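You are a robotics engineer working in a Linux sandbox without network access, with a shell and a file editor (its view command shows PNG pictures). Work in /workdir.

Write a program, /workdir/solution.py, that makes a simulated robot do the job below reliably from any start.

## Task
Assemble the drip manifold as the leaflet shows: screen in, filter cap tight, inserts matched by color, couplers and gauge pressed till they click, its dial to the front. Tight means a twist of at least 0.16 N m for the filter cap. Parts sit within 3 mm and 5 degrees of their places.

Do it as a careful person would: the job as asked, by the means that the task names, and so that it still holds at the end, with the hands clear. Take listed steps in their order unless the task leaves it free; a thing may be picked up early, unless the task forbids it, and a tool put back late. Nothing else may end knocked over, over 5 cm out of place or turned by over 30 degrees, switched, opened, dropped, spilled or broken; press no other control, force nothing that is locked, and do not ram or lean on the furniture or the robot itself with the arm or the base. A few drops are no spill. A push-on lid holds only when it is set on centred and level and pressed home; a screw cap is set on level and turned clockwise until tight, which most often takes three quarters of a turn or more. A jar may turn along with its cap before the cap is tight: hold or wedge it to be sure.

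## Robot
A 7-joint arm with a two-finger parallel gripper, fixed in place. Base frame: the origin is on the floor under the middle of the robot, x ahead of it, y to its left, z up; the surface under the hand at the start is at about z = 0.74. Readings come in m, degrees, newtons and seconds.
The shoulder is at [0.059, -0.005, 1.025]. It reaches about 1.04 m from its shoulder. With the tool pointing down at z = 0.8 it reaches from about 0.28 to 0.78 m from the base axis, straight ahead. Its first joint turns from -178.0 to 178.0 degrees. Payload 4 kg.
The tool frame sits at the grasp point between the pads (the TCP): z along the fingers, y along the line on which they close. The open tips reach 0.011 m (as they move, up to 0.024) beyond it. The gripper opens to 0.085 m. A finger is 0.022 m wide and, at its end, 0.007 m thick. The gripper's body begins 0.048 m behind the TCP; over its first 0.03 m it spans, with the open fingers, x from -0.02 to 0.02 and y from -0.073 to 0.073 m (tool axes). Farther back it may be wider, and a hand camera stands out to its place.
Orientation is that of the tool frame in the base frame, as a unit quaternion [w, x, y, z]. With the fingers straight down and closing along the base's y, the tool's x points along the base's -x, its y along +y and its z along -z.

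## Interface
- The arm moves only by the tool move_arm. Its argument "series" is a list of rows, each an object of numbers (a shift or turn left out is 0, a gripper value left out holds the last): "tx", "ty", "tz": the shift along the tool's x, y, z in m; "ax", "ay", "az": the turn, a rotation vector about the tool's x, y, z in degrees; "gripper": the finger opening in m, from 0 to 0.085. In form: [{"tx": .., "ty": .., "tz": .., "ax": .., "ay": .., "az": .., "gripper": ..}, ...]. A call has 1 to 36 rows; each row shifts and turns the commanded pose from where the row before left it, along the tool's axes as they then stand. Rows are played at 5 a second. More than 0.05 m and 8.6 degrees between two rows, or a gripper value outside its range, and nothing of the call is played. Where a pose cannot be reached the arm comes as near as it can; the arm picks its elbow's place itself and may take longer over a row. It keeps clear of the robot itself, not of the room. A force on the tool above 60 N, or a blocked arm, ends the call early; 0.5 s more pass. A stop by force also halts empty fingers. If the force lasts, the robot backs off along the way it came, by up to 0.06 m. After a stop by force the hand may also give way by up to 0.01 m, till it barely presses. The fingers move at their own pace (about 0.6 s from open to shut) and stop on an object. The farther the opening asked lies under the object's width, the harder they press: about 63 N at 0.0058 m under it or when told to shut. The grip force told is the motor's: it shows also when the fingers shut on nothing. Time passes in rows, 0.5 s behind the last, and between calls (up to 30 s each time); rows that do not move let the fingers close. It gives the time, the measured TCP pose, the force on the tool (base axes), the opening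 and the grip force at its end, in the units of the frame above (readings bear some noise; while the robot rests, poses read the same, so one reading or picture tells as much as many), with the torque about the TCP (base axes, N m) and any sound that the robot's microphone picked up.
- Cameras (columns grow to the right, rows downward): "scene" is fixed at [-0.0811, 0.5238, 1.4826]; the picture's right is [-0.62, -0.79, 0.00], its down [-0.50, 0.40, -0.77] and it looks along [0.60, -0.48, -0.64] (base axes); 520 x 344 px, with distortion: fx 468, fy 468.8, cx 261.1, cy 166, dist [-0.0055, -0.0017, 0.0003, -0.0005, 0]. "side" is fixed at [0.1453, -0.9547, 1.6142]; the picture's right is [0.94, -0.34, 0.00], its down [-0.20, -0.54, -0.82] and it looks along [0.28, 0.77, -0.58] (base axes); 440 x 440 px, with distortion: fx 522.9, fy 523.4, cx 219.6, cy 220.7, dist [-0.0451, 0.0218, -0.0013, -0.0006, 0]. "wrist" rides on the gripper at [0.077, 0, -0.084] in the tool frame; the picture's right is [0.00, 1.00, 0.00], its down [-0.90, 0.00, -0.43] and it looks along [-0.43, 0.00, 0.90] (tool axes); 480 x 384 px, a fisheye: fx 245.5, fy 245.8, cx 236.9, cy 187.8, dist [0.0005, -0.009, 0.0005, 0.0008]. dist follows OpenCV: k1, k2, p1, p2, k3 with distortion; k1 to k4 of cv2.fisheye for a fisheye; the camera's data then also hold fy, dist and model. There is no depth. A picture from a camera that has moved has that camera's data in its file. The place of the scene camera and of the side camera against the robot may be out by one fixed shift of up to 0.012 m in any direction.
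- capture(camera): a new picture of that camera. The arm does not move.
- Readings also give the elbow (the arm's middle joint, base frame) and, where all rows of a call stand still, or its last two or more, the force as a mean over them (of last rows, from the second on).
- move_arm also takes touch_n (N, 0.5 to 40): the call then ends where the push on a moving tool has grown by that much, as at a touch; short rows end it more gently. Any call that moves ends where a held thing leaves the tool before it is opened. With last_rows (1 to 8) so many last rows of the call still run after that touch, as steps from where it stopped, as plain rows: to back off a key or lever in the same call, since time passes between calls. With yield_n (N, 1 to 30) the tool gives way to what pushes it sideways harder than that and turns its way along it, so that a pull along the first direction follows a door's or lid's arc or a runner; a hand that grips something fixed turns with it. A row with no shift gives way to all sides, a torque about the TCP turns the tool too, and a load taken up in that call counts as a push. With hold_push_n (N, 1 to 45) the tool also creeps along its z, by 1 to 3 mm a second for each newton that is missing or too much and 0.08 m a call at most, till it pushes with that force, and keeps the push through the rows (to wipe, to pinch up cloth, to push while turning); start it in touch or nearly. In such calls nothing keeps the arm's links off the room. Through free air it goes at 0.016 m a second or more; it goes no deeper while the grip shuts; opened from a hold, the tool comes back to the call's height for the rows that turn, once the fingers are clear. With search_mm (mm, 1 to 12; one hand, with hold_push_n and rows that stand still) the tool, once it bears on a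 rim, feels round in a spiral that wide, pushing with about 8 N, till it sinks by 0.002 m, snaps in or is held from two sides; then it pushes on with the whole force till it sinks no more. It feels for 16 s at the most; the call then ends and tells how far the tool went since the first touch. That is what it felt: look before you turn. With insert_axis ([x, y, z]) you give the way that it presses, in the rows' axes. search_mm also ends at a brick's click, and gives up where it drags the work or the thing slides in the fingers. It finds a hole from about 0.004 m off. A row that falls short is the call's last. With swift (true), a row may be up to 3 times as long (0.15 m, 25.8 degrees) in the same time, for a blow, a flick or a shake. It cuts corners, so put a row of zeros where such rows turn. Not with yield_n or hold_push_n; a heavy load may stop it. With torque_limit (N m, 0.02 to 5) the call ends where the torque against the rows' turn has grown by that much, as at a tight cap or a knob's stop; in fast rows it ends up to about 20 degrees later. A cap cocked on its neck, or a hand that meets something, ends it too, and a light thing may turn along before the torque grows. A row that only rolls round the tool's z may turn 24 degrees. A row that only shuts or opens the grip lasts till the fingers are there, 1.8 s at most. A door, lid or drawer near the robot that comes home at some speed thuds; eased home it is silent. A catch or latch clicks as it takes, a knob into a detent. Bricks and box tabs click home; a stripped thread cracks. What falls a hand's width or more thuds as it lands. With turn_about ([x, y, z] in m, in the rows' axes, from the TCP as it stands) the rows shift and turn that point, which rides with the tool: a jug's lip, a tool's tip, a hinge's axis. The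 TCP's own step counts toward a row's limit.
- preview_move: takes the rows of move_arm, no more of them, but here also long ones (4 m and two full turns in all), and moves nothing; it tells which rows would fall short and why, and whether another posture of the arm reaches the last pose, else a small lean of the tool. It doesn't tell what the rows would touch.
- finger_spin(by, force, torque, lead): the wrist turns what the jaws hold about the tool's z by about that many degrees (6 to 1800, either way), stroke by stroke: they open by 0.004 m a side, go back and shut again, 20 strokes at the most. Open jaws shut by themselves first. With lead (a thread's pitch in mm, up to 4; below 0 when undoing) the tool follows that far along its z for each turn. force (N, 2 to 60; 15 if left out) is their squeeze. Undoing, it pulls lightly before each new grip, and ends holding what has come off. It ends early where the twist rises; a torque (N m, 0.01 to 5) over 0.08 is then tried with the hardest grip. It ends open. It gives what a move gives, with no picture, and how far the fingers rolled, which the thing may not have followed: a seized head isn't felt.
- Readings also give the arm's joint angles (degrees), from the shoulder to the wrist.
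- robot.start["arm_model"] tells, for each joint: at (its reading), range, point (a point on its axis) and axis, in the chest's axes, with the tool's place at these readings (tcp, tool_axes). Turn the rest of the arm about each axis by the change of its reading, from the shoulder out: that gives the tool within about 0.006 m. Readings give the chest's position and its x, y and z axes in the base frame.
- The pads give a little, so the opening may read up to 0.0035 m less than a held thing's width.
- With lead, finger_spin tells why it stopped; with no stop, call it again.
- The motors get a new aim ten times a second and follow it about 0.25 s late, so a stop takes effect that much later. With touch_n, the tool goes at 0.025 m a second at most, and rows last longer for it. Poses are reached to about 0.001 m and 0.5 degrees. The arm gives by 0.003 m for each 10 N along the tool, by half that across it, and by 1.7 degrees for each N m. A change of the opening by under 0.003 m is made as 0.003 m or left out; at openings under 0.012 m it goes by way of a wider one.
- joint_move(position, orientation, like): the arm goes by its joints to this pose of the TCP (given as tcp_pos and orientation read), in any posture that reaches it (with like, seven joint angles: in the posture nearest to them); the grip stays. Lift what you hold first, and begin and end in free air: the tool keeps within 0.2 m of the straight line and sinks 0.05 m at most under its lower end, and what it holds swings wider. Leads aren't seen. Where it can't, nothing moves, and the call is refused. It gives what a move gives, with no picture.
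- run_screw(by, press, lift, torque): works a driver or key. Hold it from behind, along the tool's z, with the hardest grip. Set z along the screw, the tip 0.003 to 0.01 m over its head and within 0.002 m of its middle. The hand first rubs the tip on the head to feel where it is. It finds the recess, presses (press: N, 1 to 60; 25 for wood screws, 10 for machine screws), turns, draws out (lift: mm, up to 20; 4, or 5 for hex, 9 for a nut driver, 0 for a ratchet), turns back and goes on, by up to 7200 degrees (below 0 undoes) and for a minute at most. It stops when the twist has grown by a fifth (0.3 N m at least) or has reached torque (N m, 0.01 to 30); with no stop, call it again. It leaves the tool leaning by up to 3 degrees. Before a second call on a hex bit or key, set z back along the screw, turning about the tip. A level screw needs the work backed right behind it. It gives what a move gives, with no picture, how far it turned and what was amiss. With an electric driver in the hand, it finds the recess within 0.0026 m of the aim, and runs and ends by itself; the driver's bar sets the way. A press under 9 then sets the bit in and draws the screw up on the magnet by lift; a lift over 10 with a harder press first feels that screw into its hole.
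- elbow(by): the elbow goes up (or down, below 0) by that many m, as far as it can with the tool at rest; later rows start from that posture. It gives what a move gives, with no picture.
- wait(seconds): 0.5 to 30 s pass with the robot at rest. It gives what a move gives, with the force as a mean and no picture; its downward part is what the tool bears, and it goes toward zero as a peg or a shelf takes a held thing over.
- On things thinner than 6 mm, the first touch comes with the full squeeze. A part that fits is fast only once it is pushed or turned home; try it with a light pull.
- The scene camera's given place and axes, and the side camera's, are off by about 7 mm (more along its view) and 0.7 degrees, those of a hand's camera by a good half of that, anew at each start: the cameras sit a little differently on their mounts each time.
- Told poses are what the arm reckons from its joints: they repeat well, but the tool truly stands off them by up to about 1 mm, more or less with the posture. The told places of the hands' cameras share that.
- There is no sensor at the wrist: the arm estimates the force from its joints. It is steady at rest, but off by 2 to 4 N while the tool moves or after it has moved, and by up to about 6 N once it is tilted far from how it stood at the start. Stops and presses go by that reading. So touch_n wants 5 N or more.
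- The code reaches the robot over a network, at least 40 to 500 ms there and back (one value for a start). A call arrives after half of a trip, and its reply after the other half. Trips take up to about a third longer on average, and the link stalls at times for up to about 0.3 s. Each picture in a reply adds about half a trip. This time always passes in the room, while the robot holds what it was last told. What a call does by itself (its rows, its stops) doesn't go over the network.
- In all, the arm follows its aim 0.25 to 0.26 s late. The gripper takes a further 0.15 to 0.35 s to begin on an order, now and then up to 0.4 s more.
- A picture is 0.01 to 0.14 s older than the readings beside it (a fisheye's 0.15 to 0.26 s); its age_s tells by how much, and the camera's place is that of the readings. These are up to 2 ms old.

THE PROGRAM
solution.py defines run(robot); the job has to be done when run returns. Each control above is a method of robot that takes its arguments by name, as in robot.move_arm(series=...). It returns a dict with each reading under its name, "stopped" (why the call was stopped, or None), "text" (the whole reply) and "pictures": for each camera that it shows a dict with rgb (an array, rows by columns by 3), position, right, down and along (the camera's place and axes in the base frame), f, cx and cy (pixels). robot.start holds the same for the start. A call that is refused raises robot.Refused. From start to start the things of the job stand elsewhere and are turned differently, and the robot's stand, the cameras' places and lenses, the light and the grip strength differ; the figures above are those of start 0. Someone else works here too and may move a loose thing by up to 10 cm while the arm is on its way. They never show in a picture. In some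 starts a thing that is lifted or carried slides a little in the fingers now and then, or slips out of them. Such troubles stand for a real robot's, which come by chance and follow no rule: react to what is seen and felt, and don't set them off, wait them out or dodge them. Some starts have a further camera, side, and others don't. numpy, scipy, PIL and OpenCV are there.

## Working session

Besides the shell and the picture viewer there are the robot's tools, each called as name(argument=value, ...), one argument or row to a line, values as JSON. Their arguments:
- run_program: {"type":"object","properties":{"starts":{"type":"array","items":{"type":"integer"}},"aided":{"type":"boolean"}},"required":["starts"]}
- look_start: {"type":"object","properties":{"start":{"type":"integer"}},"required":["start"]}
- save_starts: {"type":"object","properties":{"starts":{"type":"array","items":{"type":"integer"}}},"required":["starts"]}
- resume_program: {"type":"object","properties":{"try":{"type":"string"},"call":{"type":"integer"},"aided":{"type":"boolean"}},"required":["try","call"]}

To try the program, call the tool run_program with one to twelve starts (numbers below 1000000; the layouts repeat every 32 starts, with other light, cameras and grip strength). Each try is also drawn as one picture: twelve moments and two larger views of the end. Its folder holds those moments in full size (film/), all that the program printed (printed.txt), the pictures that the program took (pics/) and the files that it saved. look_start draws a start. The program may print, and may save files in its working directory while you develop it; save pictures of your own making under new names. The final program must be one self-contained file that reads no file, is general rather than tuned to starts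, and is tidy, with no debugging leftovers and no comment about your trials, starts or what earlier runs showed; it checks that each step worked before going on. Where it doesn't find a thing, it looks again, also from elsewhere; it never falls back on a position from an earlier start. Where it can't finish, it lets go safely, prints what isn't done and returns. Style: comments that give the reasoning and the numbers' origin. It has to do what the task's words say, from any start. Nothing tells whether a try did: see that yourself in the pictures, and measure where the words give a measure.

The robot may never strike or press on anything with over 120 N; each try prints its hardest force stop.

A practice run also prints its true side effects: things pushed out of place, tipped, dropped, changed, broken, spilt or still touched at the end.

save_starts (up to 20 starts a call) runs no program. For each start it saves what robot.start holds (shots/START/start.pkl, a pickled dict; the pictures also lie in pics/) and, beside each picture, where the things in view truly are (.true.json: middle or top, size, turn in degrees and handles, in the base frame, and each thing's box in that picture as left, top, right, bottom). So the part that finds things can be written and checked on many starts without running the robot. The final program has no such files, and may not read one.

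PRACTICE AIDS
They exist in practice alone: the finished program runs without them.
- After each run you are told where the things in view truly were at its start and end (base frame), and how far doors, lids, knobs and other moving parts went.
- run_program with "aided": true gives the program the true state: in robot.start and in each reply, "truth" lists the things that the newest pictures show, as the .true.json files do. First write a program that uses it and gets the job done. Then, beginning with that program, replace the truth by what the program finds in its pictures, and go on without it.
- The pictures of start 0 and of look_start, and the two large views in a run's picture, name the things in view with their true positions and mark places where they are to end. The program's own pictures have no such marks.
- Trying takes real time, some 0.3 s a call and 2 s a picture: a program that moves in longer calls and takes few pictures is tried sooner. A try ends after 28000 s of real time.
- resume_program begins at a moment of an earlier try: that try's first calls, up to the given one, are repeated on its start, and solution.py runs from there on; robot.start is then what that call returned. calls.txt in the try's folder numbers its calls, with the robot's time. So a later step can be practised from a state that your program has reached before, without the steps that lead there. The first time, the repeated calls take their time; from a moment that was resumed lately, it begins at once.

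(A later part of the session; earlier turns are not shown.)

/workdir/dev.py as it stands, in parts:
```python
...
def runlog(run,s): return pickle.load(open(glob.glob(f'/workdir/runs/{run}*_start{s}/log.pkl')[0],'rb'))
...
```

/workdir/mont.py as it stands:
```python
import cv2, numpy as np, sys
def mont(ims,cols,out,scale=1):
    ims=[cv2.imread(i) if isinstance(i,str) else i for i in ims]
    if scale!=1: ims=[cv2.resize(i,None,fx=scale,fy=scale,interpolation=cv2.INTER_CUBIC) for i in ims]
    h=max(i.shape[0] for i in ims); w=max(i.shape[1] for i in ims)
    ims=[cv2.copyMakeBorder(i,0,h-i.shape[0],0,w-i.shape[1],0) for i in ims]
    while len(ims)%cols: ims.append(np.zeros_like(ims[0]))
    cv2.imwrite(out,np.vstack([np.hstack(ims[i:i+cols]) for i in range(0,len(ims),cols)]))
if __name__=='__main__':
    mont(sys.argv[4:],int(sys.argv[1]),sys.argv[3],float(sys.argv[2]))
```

```bash
cd /workdir && cat src/h_job.py
```

```text
ATTEMPTS = 8
CAP_TORQUE = 0.26  # N m; 0.16 is asked for, and the wrist's twist is only an estimate
CAP_PITCH = 3.0  # mm a turn
# Places to look from, in the manifold's frame: the TCP, the camera's bearing and the hand's lean.
HIGH_VIEWS = [(-0.2, -0.03, 0.32, 180, -10), (0.3, -0.03, 0.32, 0, -10)]
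# Opposite bearings and leans tell the camera's shift on its mount from a shift of the manifold.
LOW_VIEWS = [(0.33, 0, 0.17, 0, -10), (0.12, 0, 0.16, 0, 20), (-0.08, 0, 0.16, 0, -20), (-0.2, 0, 0.17, 0, -10),
             (0.03, -0.02, 0.17, 90, 0), (-0.25, 0, 0.17, 180, -10), (-0.1, 0, 0.16, 180, 20), (0.08, 0, 0.16, 180, -20),
             (0.28, 0, 0.17, 180, -10)]


class Job:
    def __init__(self, robot):
        self.robot, self.arm = robot, Arm(robot)
        self.bench = self.planner = self.held = None
        self.steps = []  # what is left to do: a kind of part and its port
        self.last_seen = {}  # where each kind of part went missing

    # Looking

    def look_from(self, p, R, blocks):
        """A picture from this pose or the nearest one within reach, in a list; empty if the hand can't get there."""
        pose = self.arm.raised(p, R, p[2])
        if pose is None:
            return []
        try:
            self.arm.travel(*pose[:2], blocks)
        except Trouble:
            return []
        return [self.arm.look()]

    def tour(self, manifold, places, blocks):
        return [view for x, y, z, side, lean in places
                for view in self.look_from(manifold.point(x, y, z), hand(manifold.yaw + side, lean), blocks)]

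    def find_manifold(self, blocks):
        """The manifold and a picture from above it. The first pictures give hints; else the hand looks all round."""
        first = [self.arm.view(p) if camera == "wrist" else View(p) for camera, p in self.robot.start["pictures"].items()]
        hints = [guess.p for guess in (rough_manifold(view, TABLE) for view in first) if guess]
        hints += [0.55 * heading(degrees) + TABLE * UP for degrees in (0, 40, 80, -40, -80)]
        self.arm.grip(0.085)
        for _ in range(len(hints) + 4):
            if not hints:
                break
            place = hints.pop(0)
            for view in self.look_from(place - 0.06 * heading(bearing(place)) + 0.32 * UP, hand(bearing(place), -15), blocks):
                guess = rough_manifold(view, TABLE)
                if guess and np.linalg.norm(guess.p - place) > 0.1:
                    hints.insert(0, guess.p)
                elif guess:
                    manifold, _, agree = calibrate(guess, [view], self.arm.mount, (12, 8, 5, 3, 2))
                    if agree > 0.45:
                        return manifold, view
        raise Trouble("the manifold was not found")

    def survey(self):
        """Finds the manifold, the things round it and the parts, and calibrates the hand camera on the way."""
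        unknown = [layer(TABLE + 0.28)]  # the leaflet, the tallest thing, is 0.265 m high
        manifold, view = self.find_manifold(unknown)
        views = [view] + self.tour(manifold, HIGH_VIEWS, unknown)
        views += self.tour(manifold, LOW_VIEWS, find_leaflet(views, manifold) + [layer(TABLE + 0.1)])
        manifold, self.arm.mount, agree = calibrate(manifold, views, self.arm.mount, (10, 6, 4, 3, 2, 2))
        if agree < 0.4:
            raise Trouble("the pictures of the manifold don't agree")
        self.bench = Bench(manifold, find_leaflet(views, manifold) + find_hose(views, manifold))
        self.planner = Planner(self.arm.kinematics, self.bench)
        self.steps = ([(SCREEN, FILTER_X), (CAP, FILTER_X)] + [(INSERTS[c], x) for c, x in zip(manifold.colours, OUTLETS_X)]
                      + [(COUPLER, x) for x in OUTLETS_X] + [(GAUGE, GAUGE_X)])
        self.bench.update([kind for kind, _ in self.steps], views)

    def find(self, kind):
        """A loose part of this kind, the nearest first. If none is known, the hand looks for it."""
        manifold = self.bench.manifold
        x, y, _ = (self.last_seen.get(kind, manifold.p) - manifold.p) @ manifold.R
        # Round where it went missing; then along the table, nearest first, in front of the manifold and behind it.
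        tours = [[(x, min(y, 0.05), 0.2, side, -10) for side in (0, 90, 180)]]
        tours += [[(along, -0.12, 0.2, 0, -10), (along, 0.04, 0.2, 90, 0), (along, -0.04, 0.2, 180, -10)]
                  for along in sorted(np.arange(-0.45, 0.5, 0.15), key=lambda along: abs(along - x))]
        while not any(part.kind is kind for part in self.bench.parts):
            if not tours:
                raise Trouble(f"the {kind.name} was not found")
            self.arm.grip(0.085)
            self.bench.update([kind for kind, _ in self.steps], self.tour(manifold, tours.pop(0), self.bench.travel_blocks()))
        return min((part for part in self.bench.parts if part.kind is kind), key=lambda part: np.linalg.norm(part.p[:2]))

    def confirm(self, part):
        """The part as a new picture shows it. Someone may have moved it."""
        self.bench.parts.remove(part)
        self.last_seen[part.kind] = part.middle
        seen = refine(part, [self.arm.look()], (8, 5, 3, 2, 2), up=0.002 if part.rest is part.kind.in_port else 0.0005)
        if seen.score < 0.3:
            raise Trouble(f"the {part.kind.name} is not where it was")
        self.bench.parts.append(seen)
        return seen

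    def inspect(self, kind, x):
        """The part that sits in this port, at the height that pictures from two sides show, or None."""
        manifold, views, shifts = self.bench.manifold, [], []
        part = Part(kind, kind.in_port, manifold.point(x, 0, (kind.seat + kind.home + kind.length) / 2), manifold.yaw)
        self.arm.grip(0.085)
        top = kind.seat + kind.length
        for view in self.tour(manifold, [(x, 0, top + 0.04, 90, 20)], self.bench.travel_blocks() + part.blocks()):
            bare = copy.copy(view)
            bare.cover([kind.in_port.shape.skin @ part.R.T + part.p], 6)
            shift = port_shift(manifold, x, bare)
            seen = refine(part.moved(*shift), [view], (10, 6, 4, 2, 2), across=0.0003, up=0.005)
            if seen.score > 0.3:
                placed = seen.moved(*-shift)
                placed.score = seen.score
                return placed
        return None

    # Handling

    def rise(self):
        self.arm.glide(hover(self.arm.p, self.arm.R, self.arm.body(), self.bench.travel_blocks()))

    def hold(self, grasp):
        self.held, self.arm.load = grasp, grasp.points if grasp else np.zeros((0, 3))

    def check_hold(self):
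        """The opening may read 3.5 mm under a held thing's width."""
        kind = self.held.kind
        if not -0.004 < self.arm.opening - kind.width < 0.003:
            self.hold(None)
            self.last_seen[kind] = self.arm.p
            raise Trouble(f"the {kind.name} is not in the fingers")

    def take(self, part, grasp):
        """Comes down on the part with open fingers and closes them. It is looked at from above and again from close by."""
        arm = self.arm
        arm.grip(part.kind.width + PLAY)
        p, R = grasp.tool(part.R, part.p)
        arm.travel(hover(p, R, arm.body(), self.bench.travel_blocks()), R, self.bench.travel_blocks())
        part = self.confirm(part)
        p, R = grasp.tool(part.R, part.p)
        arm.glide(np.array([*p[:2], arm.p[2]]), R)
        if arm.glide(p, R, TOUCH) and arm.p[2] > p[2] + 0.003:
            self.bench.parts.remove(part)
            raise Trouble(f"the hand met something on its way to the {part.kind.name}")
        part = self.confirm(part)
        p, R = grasp.tool(part.R, part.p)
        if np.linalg.norm(p - arm.p) > 0.001:
            arm.glide(p, R, TOUCH)
        arm.grip(0)
        self.bench.parts.remove(part)
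        # The jaws centre the part and square it; along the pads it stays where it was seen.
        foot = (part.p - arm.p) @ arm.R
        self.hold(grasp.moved(np.r_[(foot - grasp.p) * [1, 0, 1], 0, 0, 0]))
        self.check_hold()

    def look_in_hand(self):
        """Follows a slide of the part in the fingers. Returns the picture with the part masked."""
        view, grasp = self.arm.look(), self.held
        self.check_hold()

        def sights(x):
            moved = grasp.moved(x)
            return [(grasp.kind.shape, view, view.tool @ moved.R, view.tcp + view.tool @ moved.p)]

        x, agree = fit_edges(sights, np.zeros(6), [0.001, 0.0005, 0.002, 0.01, 0.04, 0.01], (8, 5, 3, 2, 2))
        self.hold(grasp.moved(x))
        view.cover([self.held.points @ view.tool.T + view.tcp], 4)
        return view

    def carry(self, poses):
        """Lifts the held part and brings it over the best of these poses, which is returned."""
        pose = self.planner.best_place(self.held, poses)[1]
        if pose is None:
            raise Trouble(f"there is no way to set the {self.held.kind.name} down")
        self.rise()
        self.check_hold()
        p, R = self.held.tool(*pose)
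        try:
            self.arm.travel(hover(p, R, self.arm.body(), self.bench.travel_blocks()), R, self.bench.travel_blocks())
        finally:
            self.check_hold()
        return pose

    def lower(self, R, foot):
        """Brings the held part straight down to this pose, till it is felt. Returns how far its foot stays above."""
        p, tool = self.held.tool(R, foot)
        self.arm.glide(np.array([*p[:2], self.arm.p[2]]), tool)
        self.arm.glide(p - 0.003 * UP, tool, TOUCH)
        self.check_hold()
        return self.arm.p[2] - p[2]

    def let_go(self):
        kind, arm = self.held.kind, self.arm
        foot, R = arm.p + arm.R @ self.held.p, arm.R @ self.held.R
        self.hold(None)
        arm.grip(kind.width + PLAY)
        blocks = self.bench.travel_blocks() + [solid.block(R, foot) for solid in kind.shape.solids]
        arm.glide(hover(arm.p, arm.R, arm.body(), blocks))

    def set_down(self, rests):
        """Puts the held part on the table in front of the manifold, to be found and taken anew."""
        kind = self.held.kind
        poses = [pose for rest in rests for pose in self.bench.table_poses(kind, rest)]
        R, foot = self.carry(poses)
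        self.lower(R, foot)
        self.let_go()
        self.last_seen[kind] = foot

    def fetch(self, kind, x):
        """Ends holding a part in a way that suits the port. One that can't be taken so is first laid down nearer by."""
        part = self.find(kind)
        grasp = self.planner.best_grasp(part, self.bench.port_poses(kind, x))
        if grasp:
            return self.take(part, grasp)
        for rest in [kind.lying] if kind is GAUGE else [kind.standing, kind.lying]:
            grasp = self.planner.best_grasp(part, self.bench.table_poses(kind, rest))
            if grasp:
                self.take(part, grasp)
                self.set_down([rest])
                raise Trouble(f"the {kind.name} had to be laid down first")
        self.bench.parts.remove(part)
        raise Trouble(f"the {kind.name} can't be reached")

    def seat(self, x):
        """Sets the held part into its port, by sight and then by feel."""
        kind = self.held.kind
        R, foot = self.carry(self.bench.port_poses(kind, x))
        for _ in range(3):
            shift = port_shift(self.bench.manifold, x, self.look_in_hand())
            short = self.lower(R, foot + shift)
            if short > 0.003:
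                self.arm.push(10, axis=-UP, search=5)
                self.check_hold()
                short = self.arm.p[2] - self.held.tool(R, foot + shift)[0][2]
            if short < 0.004:
                return
            self.rise()
        raise Trouble(f"the {kind.name} won't go into its port")

    def screw_tight(self):
        for _ in range(3):
            reply = self.arm.read(self.robot.finger_spin(by=720, force=20, torque=CAP_TORQUE, lead=CAP_PITCH))
            if "torque" in (reply["stopped"] or ""):
                return True
        return False

    def fasten(self):
        """Turns or presses the held part home. Returns whether that was felt or heard."""
        kind = self.held.kind
        if kind is CAP:
            return self.screw_tight()
        if kind in (COUPLER, GAUGE):
            return any(self.arm.push(force) for force in (22, 30, 37))
        self.arm.push(12)
        return True

    def install(self, kind, x):
        placed = None
        for _ in range(ATTEMPTS):
            fast = False
            try:
                if placed:
                    self.bench.parts.append(placed)
                    self.take(placed, self.planner.best_grasp(placed))
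                else:
                    self.fetch(kind, x)
                    self.seat(x)
                fast = self.held.lean < 5 and self.fasten()
                self.let_go()
            except Trouble as trouble:
                print(f"  {trouble}")
                if self.held:
                    self.set_down(kind.rests)
                self.rise()
                continue
            placed = self.inspect(kind, x)
            if placed and fast and placed.p[2] < self.bench.table + kind.home + 0.0025:
                return
        raise Trouble(f"the {kind.name} could not be fitted")

    def do(self):
        self.survey()
        while self.steps:
            kind, x = self.steps[0]
            self.install(kind, x)
            self.bench.manifold.add(*self.steps.pop(0))
            print(f"{kind.name} fitted")


def run(robot):
    job = Job(robot)
    try:
        job.do()
    except (Trouble, robot.Refused) as trouble:
        print(f"Stopped: {trouble}. Not done: {', '.join(kind.name for kind, _ in job.steps) or 'everything'}.")
```

```bash
cd /workdir && cat build.sh exp/log.py exp/trace.py dev.py replay.py && ls exp runs view shots
```

```text
#!/bin/bash
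# ./build.sh final | dev | NAME
cd /workdir
case "$1" in
  final) cat src/*.py > solution.py;;
  dev) cat src/*.py exp/log.py exp/trace.py > solution.py;;
  *) cat src/*.py exp/$1.py exp/log.py > solution.py;;
esac


import pickle, time, traceback
np.set_printoptions(precision=4, suppress=True, linewidth=170)
class Logged:
    def __init__(s, robot):
        s._r = robot; s.start = robot.start; s.Refused = robot.Refused; s.log = [('start', {}, robot.start)]; s.truth = robot.start.get('truth')
    def __getattr__(s, name):
        f = getattr(s._r, name)
        def call(**kw):
            try: r = f(**kw)
            except s.Refused as e:
                s.log.append((name, kw, str(e))); print('   REFUSED', name, e); raise
            s.log.append((name, kw, {k: v for k, v in r.items() if k != 'arm_model'}))
            if name == 'capture': s.truth = r.get('truth')
            odd = [l for l in r['text'].split('\n') if l.split(':')[0] in ('heard',) or (l.startswith('stopped') and 'changed by as much' not in l)]
            if odd: print('   [%d] %s' % (len(s.log) - 1, name), [l[:150] for l in odd])
            return r
        return call
_run = run
def run(robot):
    robot = Logged(robot); t = time.process_time()
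    try: _run(robot)
    except Exception: print(traceback.format_exc())
    pickle.dump(robot.log, open('log.pkl', 'wb'))
    print('calls', len(robot.log), 'pics', sum(l[0] == 'capture' for l in robot.log), 'cpu %.0f' % (time.process_time() - t))


def _mm(v): return np.round(np.array(v) * 1000, 1)
def _truth(job, kind, near):
    name = kind.name.replace(' insert', ' flow insert')
    T = [t for t in (job.robot.truth or []) if t['name'] == name]
    return min(T, key=lambda t: np.linalg.norm(t['centre'] - near)) if T else None
def _vs(job, kind, middle):
    t = _truth(job, kind, middle)
    return '' if t is None else 'vs truth %s tilt %s yaw %s' % (_mm(middle - t['centre']), t['tilt'], t['yaw'])
def _wrap(cls, name, after):
    f = getattr(cls, name)
    def g(self, *a, **k):
        before = copy.copy(self.__dict__)
        r = f(self, *a, **k); log = self.robot.log
        print('    [%d] %s' % (len(log) - 1, name), after(self, r, before, *a, **k)); return r
    setattr(cls, name, g)
_last = {}
_fit = fit_edges
def fit_edges(*a, **k):
    r = _fit(*a, **k); _last['fit'] = r; return r
_refine = refine
def refine(*a, **k):
    r = _refine(*a, **k); _last['refine'] = r; return r
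_ps = port_shift
def port_shift(*a):
    r = _ps(*a); print('      port', _mm(r), 'agree %.2f' % _last['fit'][1]); return r
def _tilt(R): return 't%.0f%s r%.0f' % (np.degrees(np.arccos(np.clip(-R[2, 2], -1, 1))), 'L' if R[2, 0] < -0.01 else '', np.degrees(np.arcsin(R[2, 1])))
_wrap(Job, 'survey', lambda j, r, b: (j.bench.manifold.p, round(j.bench.manifold.yaw, 2), _mm(j.arm.mount[:3]), len(j.bench.parts)))
_wrap(Job, 'confirm', lambda j, r, b, p: '%s score %.2f moved %s %s' % (p.kind.name, r.score, _mm(r.middle - p.middle), _vs(j, p.kind, r.middle)))
_wrap(Job, 'take', lambda j, r, b, p, g: '%s lean %.0f open %.4f off %s q %s' % (_tilt(j.arm.R), g.lean, j.arm.opening, _mm(j.held.p - g.p), j.arm.q.round().astype(int)))
_wrap(Job, 'look_in_hand', lambda j, r, b: 'shift %s rot %s agree %.2f %s %s' % (_mm(_last['fit'][0][:3]), np.degrees(_last['fit'][0][3:]).round(1), _last['fit'][1], _tilt(j.arm.R), _vs(j, j.held.kind, j.arm.p + j.arm.R @ (j.held.p + j.held.R[:, 2] * j.held.kind.length / 2))))
_wrap(Job, 'lower', lambda j, r, b, R, f: 'short %.1f xy %s F %s' % (1000 * r, _mm(j.arm.p - j.held.tool(R, f)[0])[:2], j.robot.log[-1][2]['contact_force']))
_wrap(Job, 'inspect', lambda j, r, b, k, x: 'none %.2f' % _last['refine'].score if r is None else 'score %.2f over home %.1f yaw %.1f %s' % (r.score, 1000 * (r.p[2] - j.bench.table - k.home), wrap(r.yaw - j.bench.manifold.yaw), _vs(j, k, r.middle)))
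_wrap(Job, 'screw_tight', lambda j, r, b: (r, j.arm.p, j.robot.log[-1][2]['ft_torque'], j.robot.log[-1][2]['stopped']))
_wrap(Arm, 'push', lambda a, r, b, f, **k: '%s N snap %s moved %s F %s -> %s' % (f, r, _mm(a.p - b['p']), a.robot.log[-2][2]['contact_force'], a.robot.log[-1][2]['contact_force']))
import glob,pickle,sys,time
exec(''.join(open(f).read() for f in sorted(glob.glob('/workdir/src/*.py'))))
from mont import mont
np.set_printoptions(precision=4,suppress=True,linewidth=170)
def load(run): return pickle.load(open(glob.glob(f'/workdir/runs/{run}*/log.pkl')[0],'rb'))
def bgr(v): return np.ascontiguousarray(v.rgb[...,::-1].astype(np.uint8))
def overlay(view,sights,scale=3,box=None,reach=2):
    im=cv2.resize(bgr(view),None,fx=scale,fy=scale,interpolation=cv2.INTER_CUBIC)
    allp=[]
    for shape,R,p in sights:
        pts,px,n,st=shape.outline(view,R,p); off,con=find_edges(view,px,n,st,reach); allp.append(px)
        for a,o,c in zip(px,off,con):
            cv2.circle(im,tuple(np.round(((a+0.5)*scale-0.5)*8).astype(int).tolist()),6,(0,255,0) if abs(o)<0.5 and c>0.12 else (0,255,255) if abs(o)<1 and c>0.12 else (255,0,255),-1,cv2.LINE_AA,3)
    if box:
        allp=np.vstack(allp)
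        c=((allp.min(0)+allp.max(0))/2*scale).astype(int) if len(allp) else np.array([240,190])*scale
        im=cv2.copyMakeBorder(im,box,box,box,box,0)[c[1]+box//2:c[1]+box//2+box,c[0]+box//2:c[0]+box//2+box]
    return im
def locate(shape,P):
    # (solid, segment, share, angle) for points on the shape
    best=np.full(len(P),np.inf); out=np.zeros((len(P),4))
    for si,s in enumerate(shape.solids):
        q=(P-s.at)@s.axes; r=np.hypot(q[:,0],q[:,1]); h=q[:,2]; a=np.arctan2(q[:,1],q[:,0])
        for k in range(len(s.r)-1):
            d=np.array([s.r[k+1]-s.r[k],s.h[k+1]-s.h[k]]); f=np.clip(((r-s.r[k])*d[0]+(h-s.h[k])*d[1])/(d@d),0,1)
            e=np.hypot(r-s.r[k]-f*d[0],h-s.h[k]-f*d[1]); m=e<best-1e-9
            best[m]=e[m]; out[m]=np.c_[np.full(len(P),si),np.full(len(P),k),f,a][m]
    return out
def place(shape,loc):
    P=np.zeros((len(loc),3))
    for si,s in enumerate(shape.solids):
        m=loc[:,0]==si; k=loc[m,1].astype(int); f=loc[m,2]; a=loc[m,3]
        r=s.r[k]*(1-f)+s.r[k+1]*f; h=s.h[k]*(1-f)+s.h[k+1]*f
        P[m]=np.c_[r*np.cos(a),r*np.sin(a),h]@s.axes.T+s.at
    return P
def fit_shape(build,params,sights,x,spread,reaches=(5,4,3,2,2,2),psig=2.0):
    # build(dict)->shape ; sights(x)->[(view,R,p)]
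    names=list(params); n=len(x); z0=np.r_[x,[params[k] for k in names]]; z=z0.copy(); sp=np.r_[spread,[psig]*len(names)]
    for reach in reaches:
        sh=build(dict(zip(names,z[n:]))); found=[]
        for v,R,p in sights(z[:n]):
            pts,px,nn,st=sh.outline(v,R,p); off,con=find_edges(v,px,nn,st,reach)
            found.append((locate(sh,pts),nn,px+off[:,None]*nn,con))
        con=np.concatenate([f[3] for f in found])
        def miss(y):
            s2=build(dict(zip(names,y[n:])))
            return np.concatenate([((v.project(place(s2,l)@R.T+p)-e)*nn).sum(1) for (v,R,p),(l,nn,e,_) in zip(sights(y[:n]),found)])
        m=miss(z); J=np.column_stack([(miss(z+0.01*d)-m)/0.01 for d in np.diag(sp)]); left=m
        for tol in (reach,reach/2,reach/4,reach/4):
            w=np.minimum(con/0.4,1)**2/(1+(left/tol)**2)**2
            mv=-np.linalg.solve(J.T@(J*w[:,None])+np.eye(len(z)),J.T@(w*m)+(z-z0)/sp); left=m+J@mv
        z=z+mv*sp
    print('n',len(m),'median',np.median(np.abs(left[con>0.2])).round(3),'agree',np.mean((np.abs(left)<1)&(con>0.12)).round(3))
    return z[:n],dict(zip(names,np.round(z[n:],2).tolist()))
def runlog(run,s): return pickle.load(open(glob.glob(f'/workdir/runs/{run}*_start{s}/log.pkl')[0],'rb'))
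def pics(L,mount=None):
    out=[];op=0.085
    for i,(name,kw,r) in enumerate(L):
        if isinstance(r,dict) and 'opening' in r: op=min(r['opening'],0.085)
        if name=='capture' and 'wrist' in r['pictures']:
            v=View(r['pictures']['wrist'],mount); v.cover([f@v.tool.T+v.tcp for f in fingers(op)],4); v.index=i; v.truth=r.get('truth'); out.append(v)
    return out
def things(L):
    out={}
    for name,kw,r in L:
        for t in (r.get('truth') or []) if isinstance(r,dict) else []: out[(t['name'],tuple(t['centre']))]=t
    return list(out.values())
def draw(v,blocks,scale=1):
    im=bgr(v).copy()
    for b in blocks:
        if len(b.half)==3:
            C=np.array(list(itertools.product((-1,1),repeat=3)))*b.half
            segs=[np.linspace(a,c,12) for a,c in itertools.combinations(C,2) if (a!=c).sum()==1]
        else:
            a=np.linspace(0,2*np.pi,30); segs=[np.c_[b.half[0]*np.cos(a),b.half[0]*np.sin(a),0*a+z*b.half[1]] for z in (-1,1)]
        for sg in segs: cv2.polylines(im,[np.round(v.project(sg@b.R.T+b.centre)*8).astype(np.int32)],False,(255,0,255),1,cv2.LINE_AA,3)
    return im
PAL=np.array([(128,128,128),(0,0,0),(255,255,255),(0,0,255),(0,128,255),(0,255,255),(0,200,0),(255,0,0)],np.uint8)
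def classes(v): 
    im=PAL[v.looks].copy(); im[~v.free]=(60,0,60); return im
# replays a logged run offline with the run's own solution.py (or the current one), calling hook(job, name, index) at wrapped methods
from dev import *
class End(Exception): pass
class Replay:
    class Refused(Exception): pass
    def __init__(s,L,stop=None): s.L=L; s.i=0; s.start=L[0][2]; s.stop=stop or len(L)
    def __getattr__(s,name):
        def call(**kw):
            s.i+=1
            if s.i>=s.stop or s.L[s.i][0]!=name: raise End((s.i,name))
            if isinstance(s.L[s.i][2],str): raise s.Refused(s.L[s.i][2])
            return s.L[s.i][2]
        return call
def mount_of(run,s):
    L=runlog(run,s); n=int([l for l in open(glob.glob(f'/workdir/runs/{run}*_start{s}/printed.txt')[0]) if 'survey' in l][0].split(']')[0].split('[')[1])
    V=pics(L[:n+1]); m=rough_manifold(V[0],0.74); m,_,_=calibrate(m,V[:1],np.zeros(6),(12,8,5,3,2)); m,mount,_=calibrate(m,V,np.zeros(6),(10,6,4,3,2,2))
    return L,m,mount
def view_at(L,i,mount=None):
    op=[r['opening'] for _,_,r in L[:i] if isinstance(r,dict) and 'opening' in r][-1]
    v=View(L[i][2]['pictures']['wrist'],mount); v.cover([f@v.tool.T+v.tcp for f in fingers(min(op,0.085))],4); v.truth=L[i][2].get('truth'); return v
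def true_part(v,kind):
    T=[t for t in v.truth if t['name']==kind.name.replace(' insert',' flow insert')]
    t=min(T,key=lambda t:np.linalg.norm(t['centre']-v.tcp))
    return Part(kind,kind.lying,t['centre'],t['yaw']+180) if t['tilt']>45 else Part(kind,kind.standing,t['centre'],t['yaw'])
def crop(im,v,p,scale,box):
    c=(v.project(p)*scale).astype(int)
    return cv2.copyMakeBorder(im,box,box,box,box,0)[c[1]+box//2:c[1]+box//2+box,c[0]+box//2:c[0]+box//2+box]
exp:
base.py
calib.py
log.py
mech1.py
mech2.py
mech3.py
press.py
survey.py
trace.py

runs:
002_start1
004_start0
005_start0
006_start0
007_start0
008_start0
009_start1
009_start12
009_start15
009_start16
009_start19
009_start2
009_start3
009_start4
009_start5
009_start6
009_start7
009_start9
010_start0
010_start1
011_start1

shots:
0
1
10
11
12
13
14
15
16
17
18
19
2
3
4
5
6
7
8
9

view:
a.png
b.png
m_scene0.png
m_scene1.png
m_wrist0.png
m_wrist1.png
scene.png
side.png
wrist.png
```

View /workdir/start0/pics/000_scene.png

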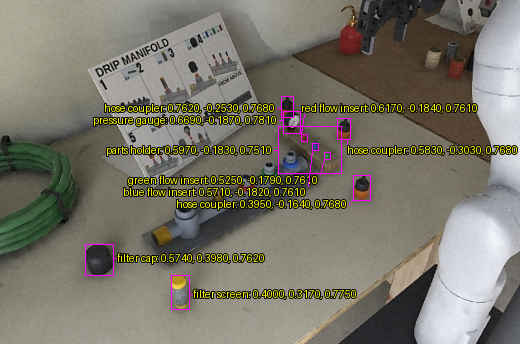

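```bash
cd /workdir && cat exp/press.py; cut -c1-220 runs/011_start1/printed.txt | head -40; echo; grep -v "^      port" runs/010_start0/printed.txt | cut -c1-200 | sed -n 28,70p
```

```text
def run(robot):
    arm = Arm(robot)
    def push(f, n=10, **k):
        r = arm.read(robot.move_arm(series=[{"tz": 0.0}] * n, hold_push_n=f, **k)); print(f, arm.p, r['contact_force'], r['ft_torque'], r['opening'], r['gripper_force'], r['stopped'])
        return 'snap' in r['text']
    for f in (37, 40, 42, 45):
        if push(f): break
    push(3)
    robot.capture(camera='wrist'); print([t for t in robot.truth if 'coupler' in t['name'] or 'green' in t['name']])
37 [0.5899 0.046  0.8328] [-10.4, -2.8, 37.2] [0.32, 0.41, -0.05] 0.0335 64.4 None
40 [0.5899 0.046  0.8327] [-10.9, -2.9, 39.9] [0.34, 0.39, -0.01] 0.0335 64.5 None
42 [0.5899 0.0461 0.8327] [-11.6, -3.1, 41.7] [0.37, 0.38, -0.04] 0.0335 64.1 None
   [4] move_arm ['heard: snap']
45 [0.5899 0.0467 0.8279] [-10.9, -2.3, 42.1] [0.51, 0.56, 0.12] 0.0335 63.7 None
3 [0.59   0.0468 0.8276] [3.2, -0.1, 1.6] [0.52, 0.05, 0.05] 0.0333 62.4 None
[{'name': 'green flow insert', 'centre': [0.59, 0.045, 0.816], 'size': [0.014, 0.014, 0.032], 'yaw': -69.0, 'tilt': 0, 'foot_top_z': [0.8, 0.832]}, {'name': 'hose coupler', 'centre': [0.59, 0.11, 0.826], 'size': [0.034, 
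calls 7 pics 1 cpu 0

    [119] confirm green insert score 0.77 moved [-0.  0. -0.] vs truth [-0.  -1.2  0. ] tilt 0 yaw -93.0
    [120] take t0 r0 lean 0 open 0.0136 off [ 0.   0.  -0.8] q [-21  43   0  94   0  43   6]
    [124] look_in_hand shift [-0.1  0.1  0. ] rot [-0.  -0.4 -0. ] agree 0.85 t0 r-0 vs truth [ 0.4 -0.8  0.3] tilt 0 yaw -78.0
    [126] lower short -3.5 xy [-0.2  0.3] F [1.4, 0.1, -1.7]
    [128] push 12 N snap False moved [ 0.7 -0.2 -7.6] F [-2.6, -1.1, 11.8] -> [0.7, 0.0, 2.2]
    [134] inspect score 0.59 over home -0.2 yaw 0.0 vs truth [-0.2 -0.9 -0.1] tilt 0 yaw -78.0
green insert fitted
    [138] confirm blue insert score 0.59 moved [-0.5  0.5  0. ] vs truth [-0.6 -0.7  0. ] tilt 0 yaw -93.0
    [142] confirm blue insert score 0.78 moved [ 0.2 -0.3  0. ] vs truth [-0.4 -0.9  0.1] tilt 0 yaw -93.0
    [143] take t0 r-0 lean 0 open 0.0136 off [ 0.3  0.  -0.5] q [-20  48   0  83   0  49   5]
    [147] look_in_hand shift [0.1 0.1 0.2] rot [-0.  -0.4 -0. ] agree 0.92 t0 r-0 vs truth [ 0.4 -0.7 -0.3] tilt 0 yaw -93.0
    [149] lower short -2.7 xy [-0.1  0.3] F [-0.2, -2.0, -1.3]
    [151] push 12 N snap False moved [ 0.6  0.  -8.5] F [-3.5, -0.7, 12.5] -> [-0.9, -0.9, 3.6]
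    [157] inspect score 0.66 over home -0.1 yaw 0.0 vs truth [-0.3 -0.7 -0.1] tilt 0 yaw -93.0
blue insert fitted
    [161] confirm hose coupler score 0.63 moved [-0.2  0.2  0.1] vs truth [ 0.1 -0.8  0.1] tilt 0 yaw -59.0
    [165] confirm hose coupler score 0.59 moved [ 0.3 -0.3  0.1] vs truth [ 0.4 -1.1  0.2] tilt 0 yaw -59.0
    [166] take t0 r-0 lean 0 open 0.0332 off [0.2 0.  0.2] q [-26  35   0 120  -1  25  -2]
   [168] joint_move ['heard: thud', 'stopped: the held thing left the tool; the commanded pose is now the measured one']
  the hose coupler is not in the fingers
    [173] confirm hose coupler score 0.57 moved [-0.3  0.5  0.1] vs truth [-0.1 -0.9  0. ] tilt 0 yaw -82.0
    [177] confirm hose coupler score 0.65 moved [ 0.3 -0.1  0.2] vs truth [ 0.2 -1.   0.3] tilt 0 yaw -82.0
    [178] take t0 r0 lean 0 open 0.0340 off [-0.2  0.   0.2] q [-30  56   0  69   0  55   1]
    [182] look_in_hand shift [-1.3  0.2  2.1] rot [ 0.2  3.3 -0. ] agree 0.90 t0 r0 vs truth [-2.  -1.  -1.7] tilt 0 yaw -52.0
    [184] lower short -1.6 xy [-0.6  0.2] F [-1.5, -0.5, 0.7]
   [185] move_arm ['heard: snap']
    [186] push 22 N snap True moved [-0.5  0.3 -1.9] F [-9.0, 0.3, 22.4] -> [-3.6, 1.1, 4.1]
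    [192] inspect score 0.46 over home -0.4 yaw -0.0 vs truth [-0.1 -0.7 -0.3] tilt 0 yaw -52.0
hose coupler fitted
    [196] confirm hose coupler score 0.47 moved [-0.8 -0.   0. ] vs truth [-0.6 -1.5 -0. ] tilt 0 yaw -58.0
    [200] confirm hose coupler score 0.43 moved [-0.1  0.2 -0.1] vs truth [-0.7 -1.2 -0.1] tilt 0 yaw -58.0
    [202] take t10 r-0 lean 10 open 0.0332 off [-0.4  0.   0.1] q [-20  69   1  40  -2  62   6]
    [206] look_in_hand shift [-0.5  0.2  1.3] rot [-0.1  2.2 -0. ] agree 0.85 t10 r0 vs truth [-0.5 -1.1 -2. ] tilt 0 yaw 5.0
    [208] lower short -1.5 xy [0.4 0. ] F [-0.2, 0.0, -0.7]
    [214] inspect score 0.67 over home 0.9 yaw 0.0 vs truth [ 0.  -0.9 -0. ] tilt 0 yaw 6.0
    [218] confirm hose coupler score 0.58 moved [ 0.4 -0.4  0.8] vs truth [ 0.4 -1.3  0.8] tilt 0 yaw 6.0
    [222] confirm hose coupler score 0.56 moved [-0.4  0.2 -0.7] vs truth [ 0.  -1.1  0.1] tilt 0 yaw 6.0
    [223] take t0 r0 lean 0 open 0.0332 off [0.1 0.  0.1] q [  0  37   1  96  -1  47 -58]
   [224] move_arm ['heard: snap']
    [225] push 22 N snap True moved [-0.5  0.  -1.2] F [-5.3, -1.6, 22.1] -> [0.2, -1.8, 3.1]
    [231] inspect score 0.65 over home -0.2 yaw 0.0 vs truth [-0.1 -0.8 -0.1] tilt 0 yaw 6.0
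hose coupler fitted
    [255] confirm hose coupler score 0.59 moved [-0.2  0.  -0.3] vs truth [-0.3 -1.3  0.3] tilt 90 yaw -84.0
```

```bash
cd /workdir && python3 - <<'E'
from dev import *
L=runlog('010',0)
for i in (168,185):
    r=L[i][2]; print(L[i][0],list(r.keys())); print(r['text'][:900]); print()
i=[k for k,l in enumerate(L) if l[0]=='capture'][0]; print(list(L[i][2].keys()), L[i][2]['text'][:400])
for l in L:
    if l[0]=='finger_spin': print(l[2]['text'][:700]); print()
E
cat runs/010_start1/calls.txt | sed -n '185,215p' | cut -c1-150
```

```text
joint_move ['stopped', 'text', 'clock', 'tcp_pos', 'orientation', 'contact_force', 'ft_torque', 'opening', 'gripper_force', 'joint angles', 'elbow', 'chest position', 'chest axes', 'heard', 'truth', 'pictures']
clock: 429.8
tcp_pos: [0.4236, -0.139, 0.8756]
orientation: [-0.006, 0.976, -0.216, 0.001]
contact_force: [0.0, 2.1, -0.2]
ft_torque: [-0.06, -0.14, -0.02]
opening: 0.0
gripper_force: 32.7
joint angles: [-22.4, 23.8, -0.8, 111.9, -0.6, 44.3, -2.9]
elbow: [0.2152, -0.069, 1.41]
chest position: [-0.0001, 0.0003, 1.0249]
chest axes: [[1.0, 0.0003, 0.0], [-0.0003, 1.0, -0.0003], [0.0, 0.0003, 1.0]]
heard: thud
stopped: the held thing left the tool; the commanded pose is now the measured one

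move_arm ['stopped', 'text', 'clock', 'tcp_pos', 'orientation', 'contact_force', 'mean force', 'ft_torque', 'opening', 'gripper_force', 'joint angles', 'elbow', "joints allow a turn about the tool's z of", 'chest position', 'chest axes', 'heard', 'truth', 'pictures']
clock: 462.0
tcp_pos: [0.5415, 0.06, 0.8317]
orientation: [0.001, 1.0, -0.002, -0.029]
contact_force: [-9.0, 0.3, 22.4]
mean force: [-8.09, -0.39, 19.64]
ft_torque: [-0.02, 0.16, -0.12]
opening: 0.034
gripper_force: 62.5
joint angles: [6.6, 39.7, -0.2, 91.9, -0.2, 51.7, -6.8]
elbow: [0.3272, 0.0251, 1.3488]
joints allow a turn about the tool's z of: [220.0, -230.0]
chest position: [-0.0007, 0.0002, 1.025]
chest axes: [[1.0, 0.0, 0.0007], [0.0, 1.0, 0.0001], [-0.0007, -0.0001, 1.0]]
heard: snap

['stopped', 'text', 'taken', 'truth', 'pictures'] taken
clock: 231.3
tcp_pos: [0.5411, 0.2154, 0.8438]
orientation: [-0.009, -0.256, 0.967, 0.003]
contact_force: [1.6, -1.3, -0.2]
mean force: [1.62, -1.56, -0.26]
ft_torque: [0.18, 0.13, 0.02]
opening: 0.0708
gripper_force: 0.0
joint angles: [46.4, 46.2, 40.3, 85.9, -32.7, 61.1, -148.6]
elbow: [0.2762, 0.2169, 1.313]
chest position: [-0.0002, -0.0001, 1.0249]
chest axes: [[1.0, 0.0, 0.0], [0.0, 1.0, 0.0], [0.0, 0.0, 1.0]]
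fingers rolled: 720.0
strokes: 5

clock: 273.4
tcp_pos: [0.5405, 0.2144, 0.8408]
orientation: [0.004, 0.712, -0.702, -0.007]
contact_force: [0.8, -1.1, -1.0]
mean force: [0.79, -0.84, -1.19]
ft_torque: [0.24, 0.05, -0.02]
opening: 0.0708
gripper_force: 0.1
joint angles: [37.6, 42.9, 24.0, 86.1, -20.1, 56.1, -97.0]
elbow: [0.2922, 0.171, 1.3319]
chest position: [-0.0002, -0.0001, 1.0249]
chest axes: [[1.0, 0.0, 0.0], [0.0, 1.0, 0.0], [0.0, 0.0, 1.0]]
fingers rolled: 342.0
strokes: 4
stopped: the twist at the wrist rose to the torque asked for

185 424.3 s joint_move
186 425.4 s wait
187 425.6 s capture
188 426.6 s move_arm
189 430.8 s move_arm
190 431.9 s wait
191 432.0 s capture
192 434.2 s move_arm
193 435.9 s move_arm
194 439.8 s joint_move
195 440.9 s wait
196 441.0 s capture
197 442.3 s move_arm
198 445.3 s move_arm
199 447.9 s move_arm
200 449.7 s move_arm
201 452.3 s move_arm
202 454.1 s move_arm
203 456.7 s move_arm
204 458.5 s move_arm
205 459.9 s move_arm
206 461.3 s move_arm
207 462.9 s move_arm
208 466.6 s joint_move
209 467.8 s wait
210 467.9 s capture
211 470.0 s move_arm
212 473.8 s joint_move
213 474.9 s wait
214 475.0 s capture
215 476.1 s move_arm
```

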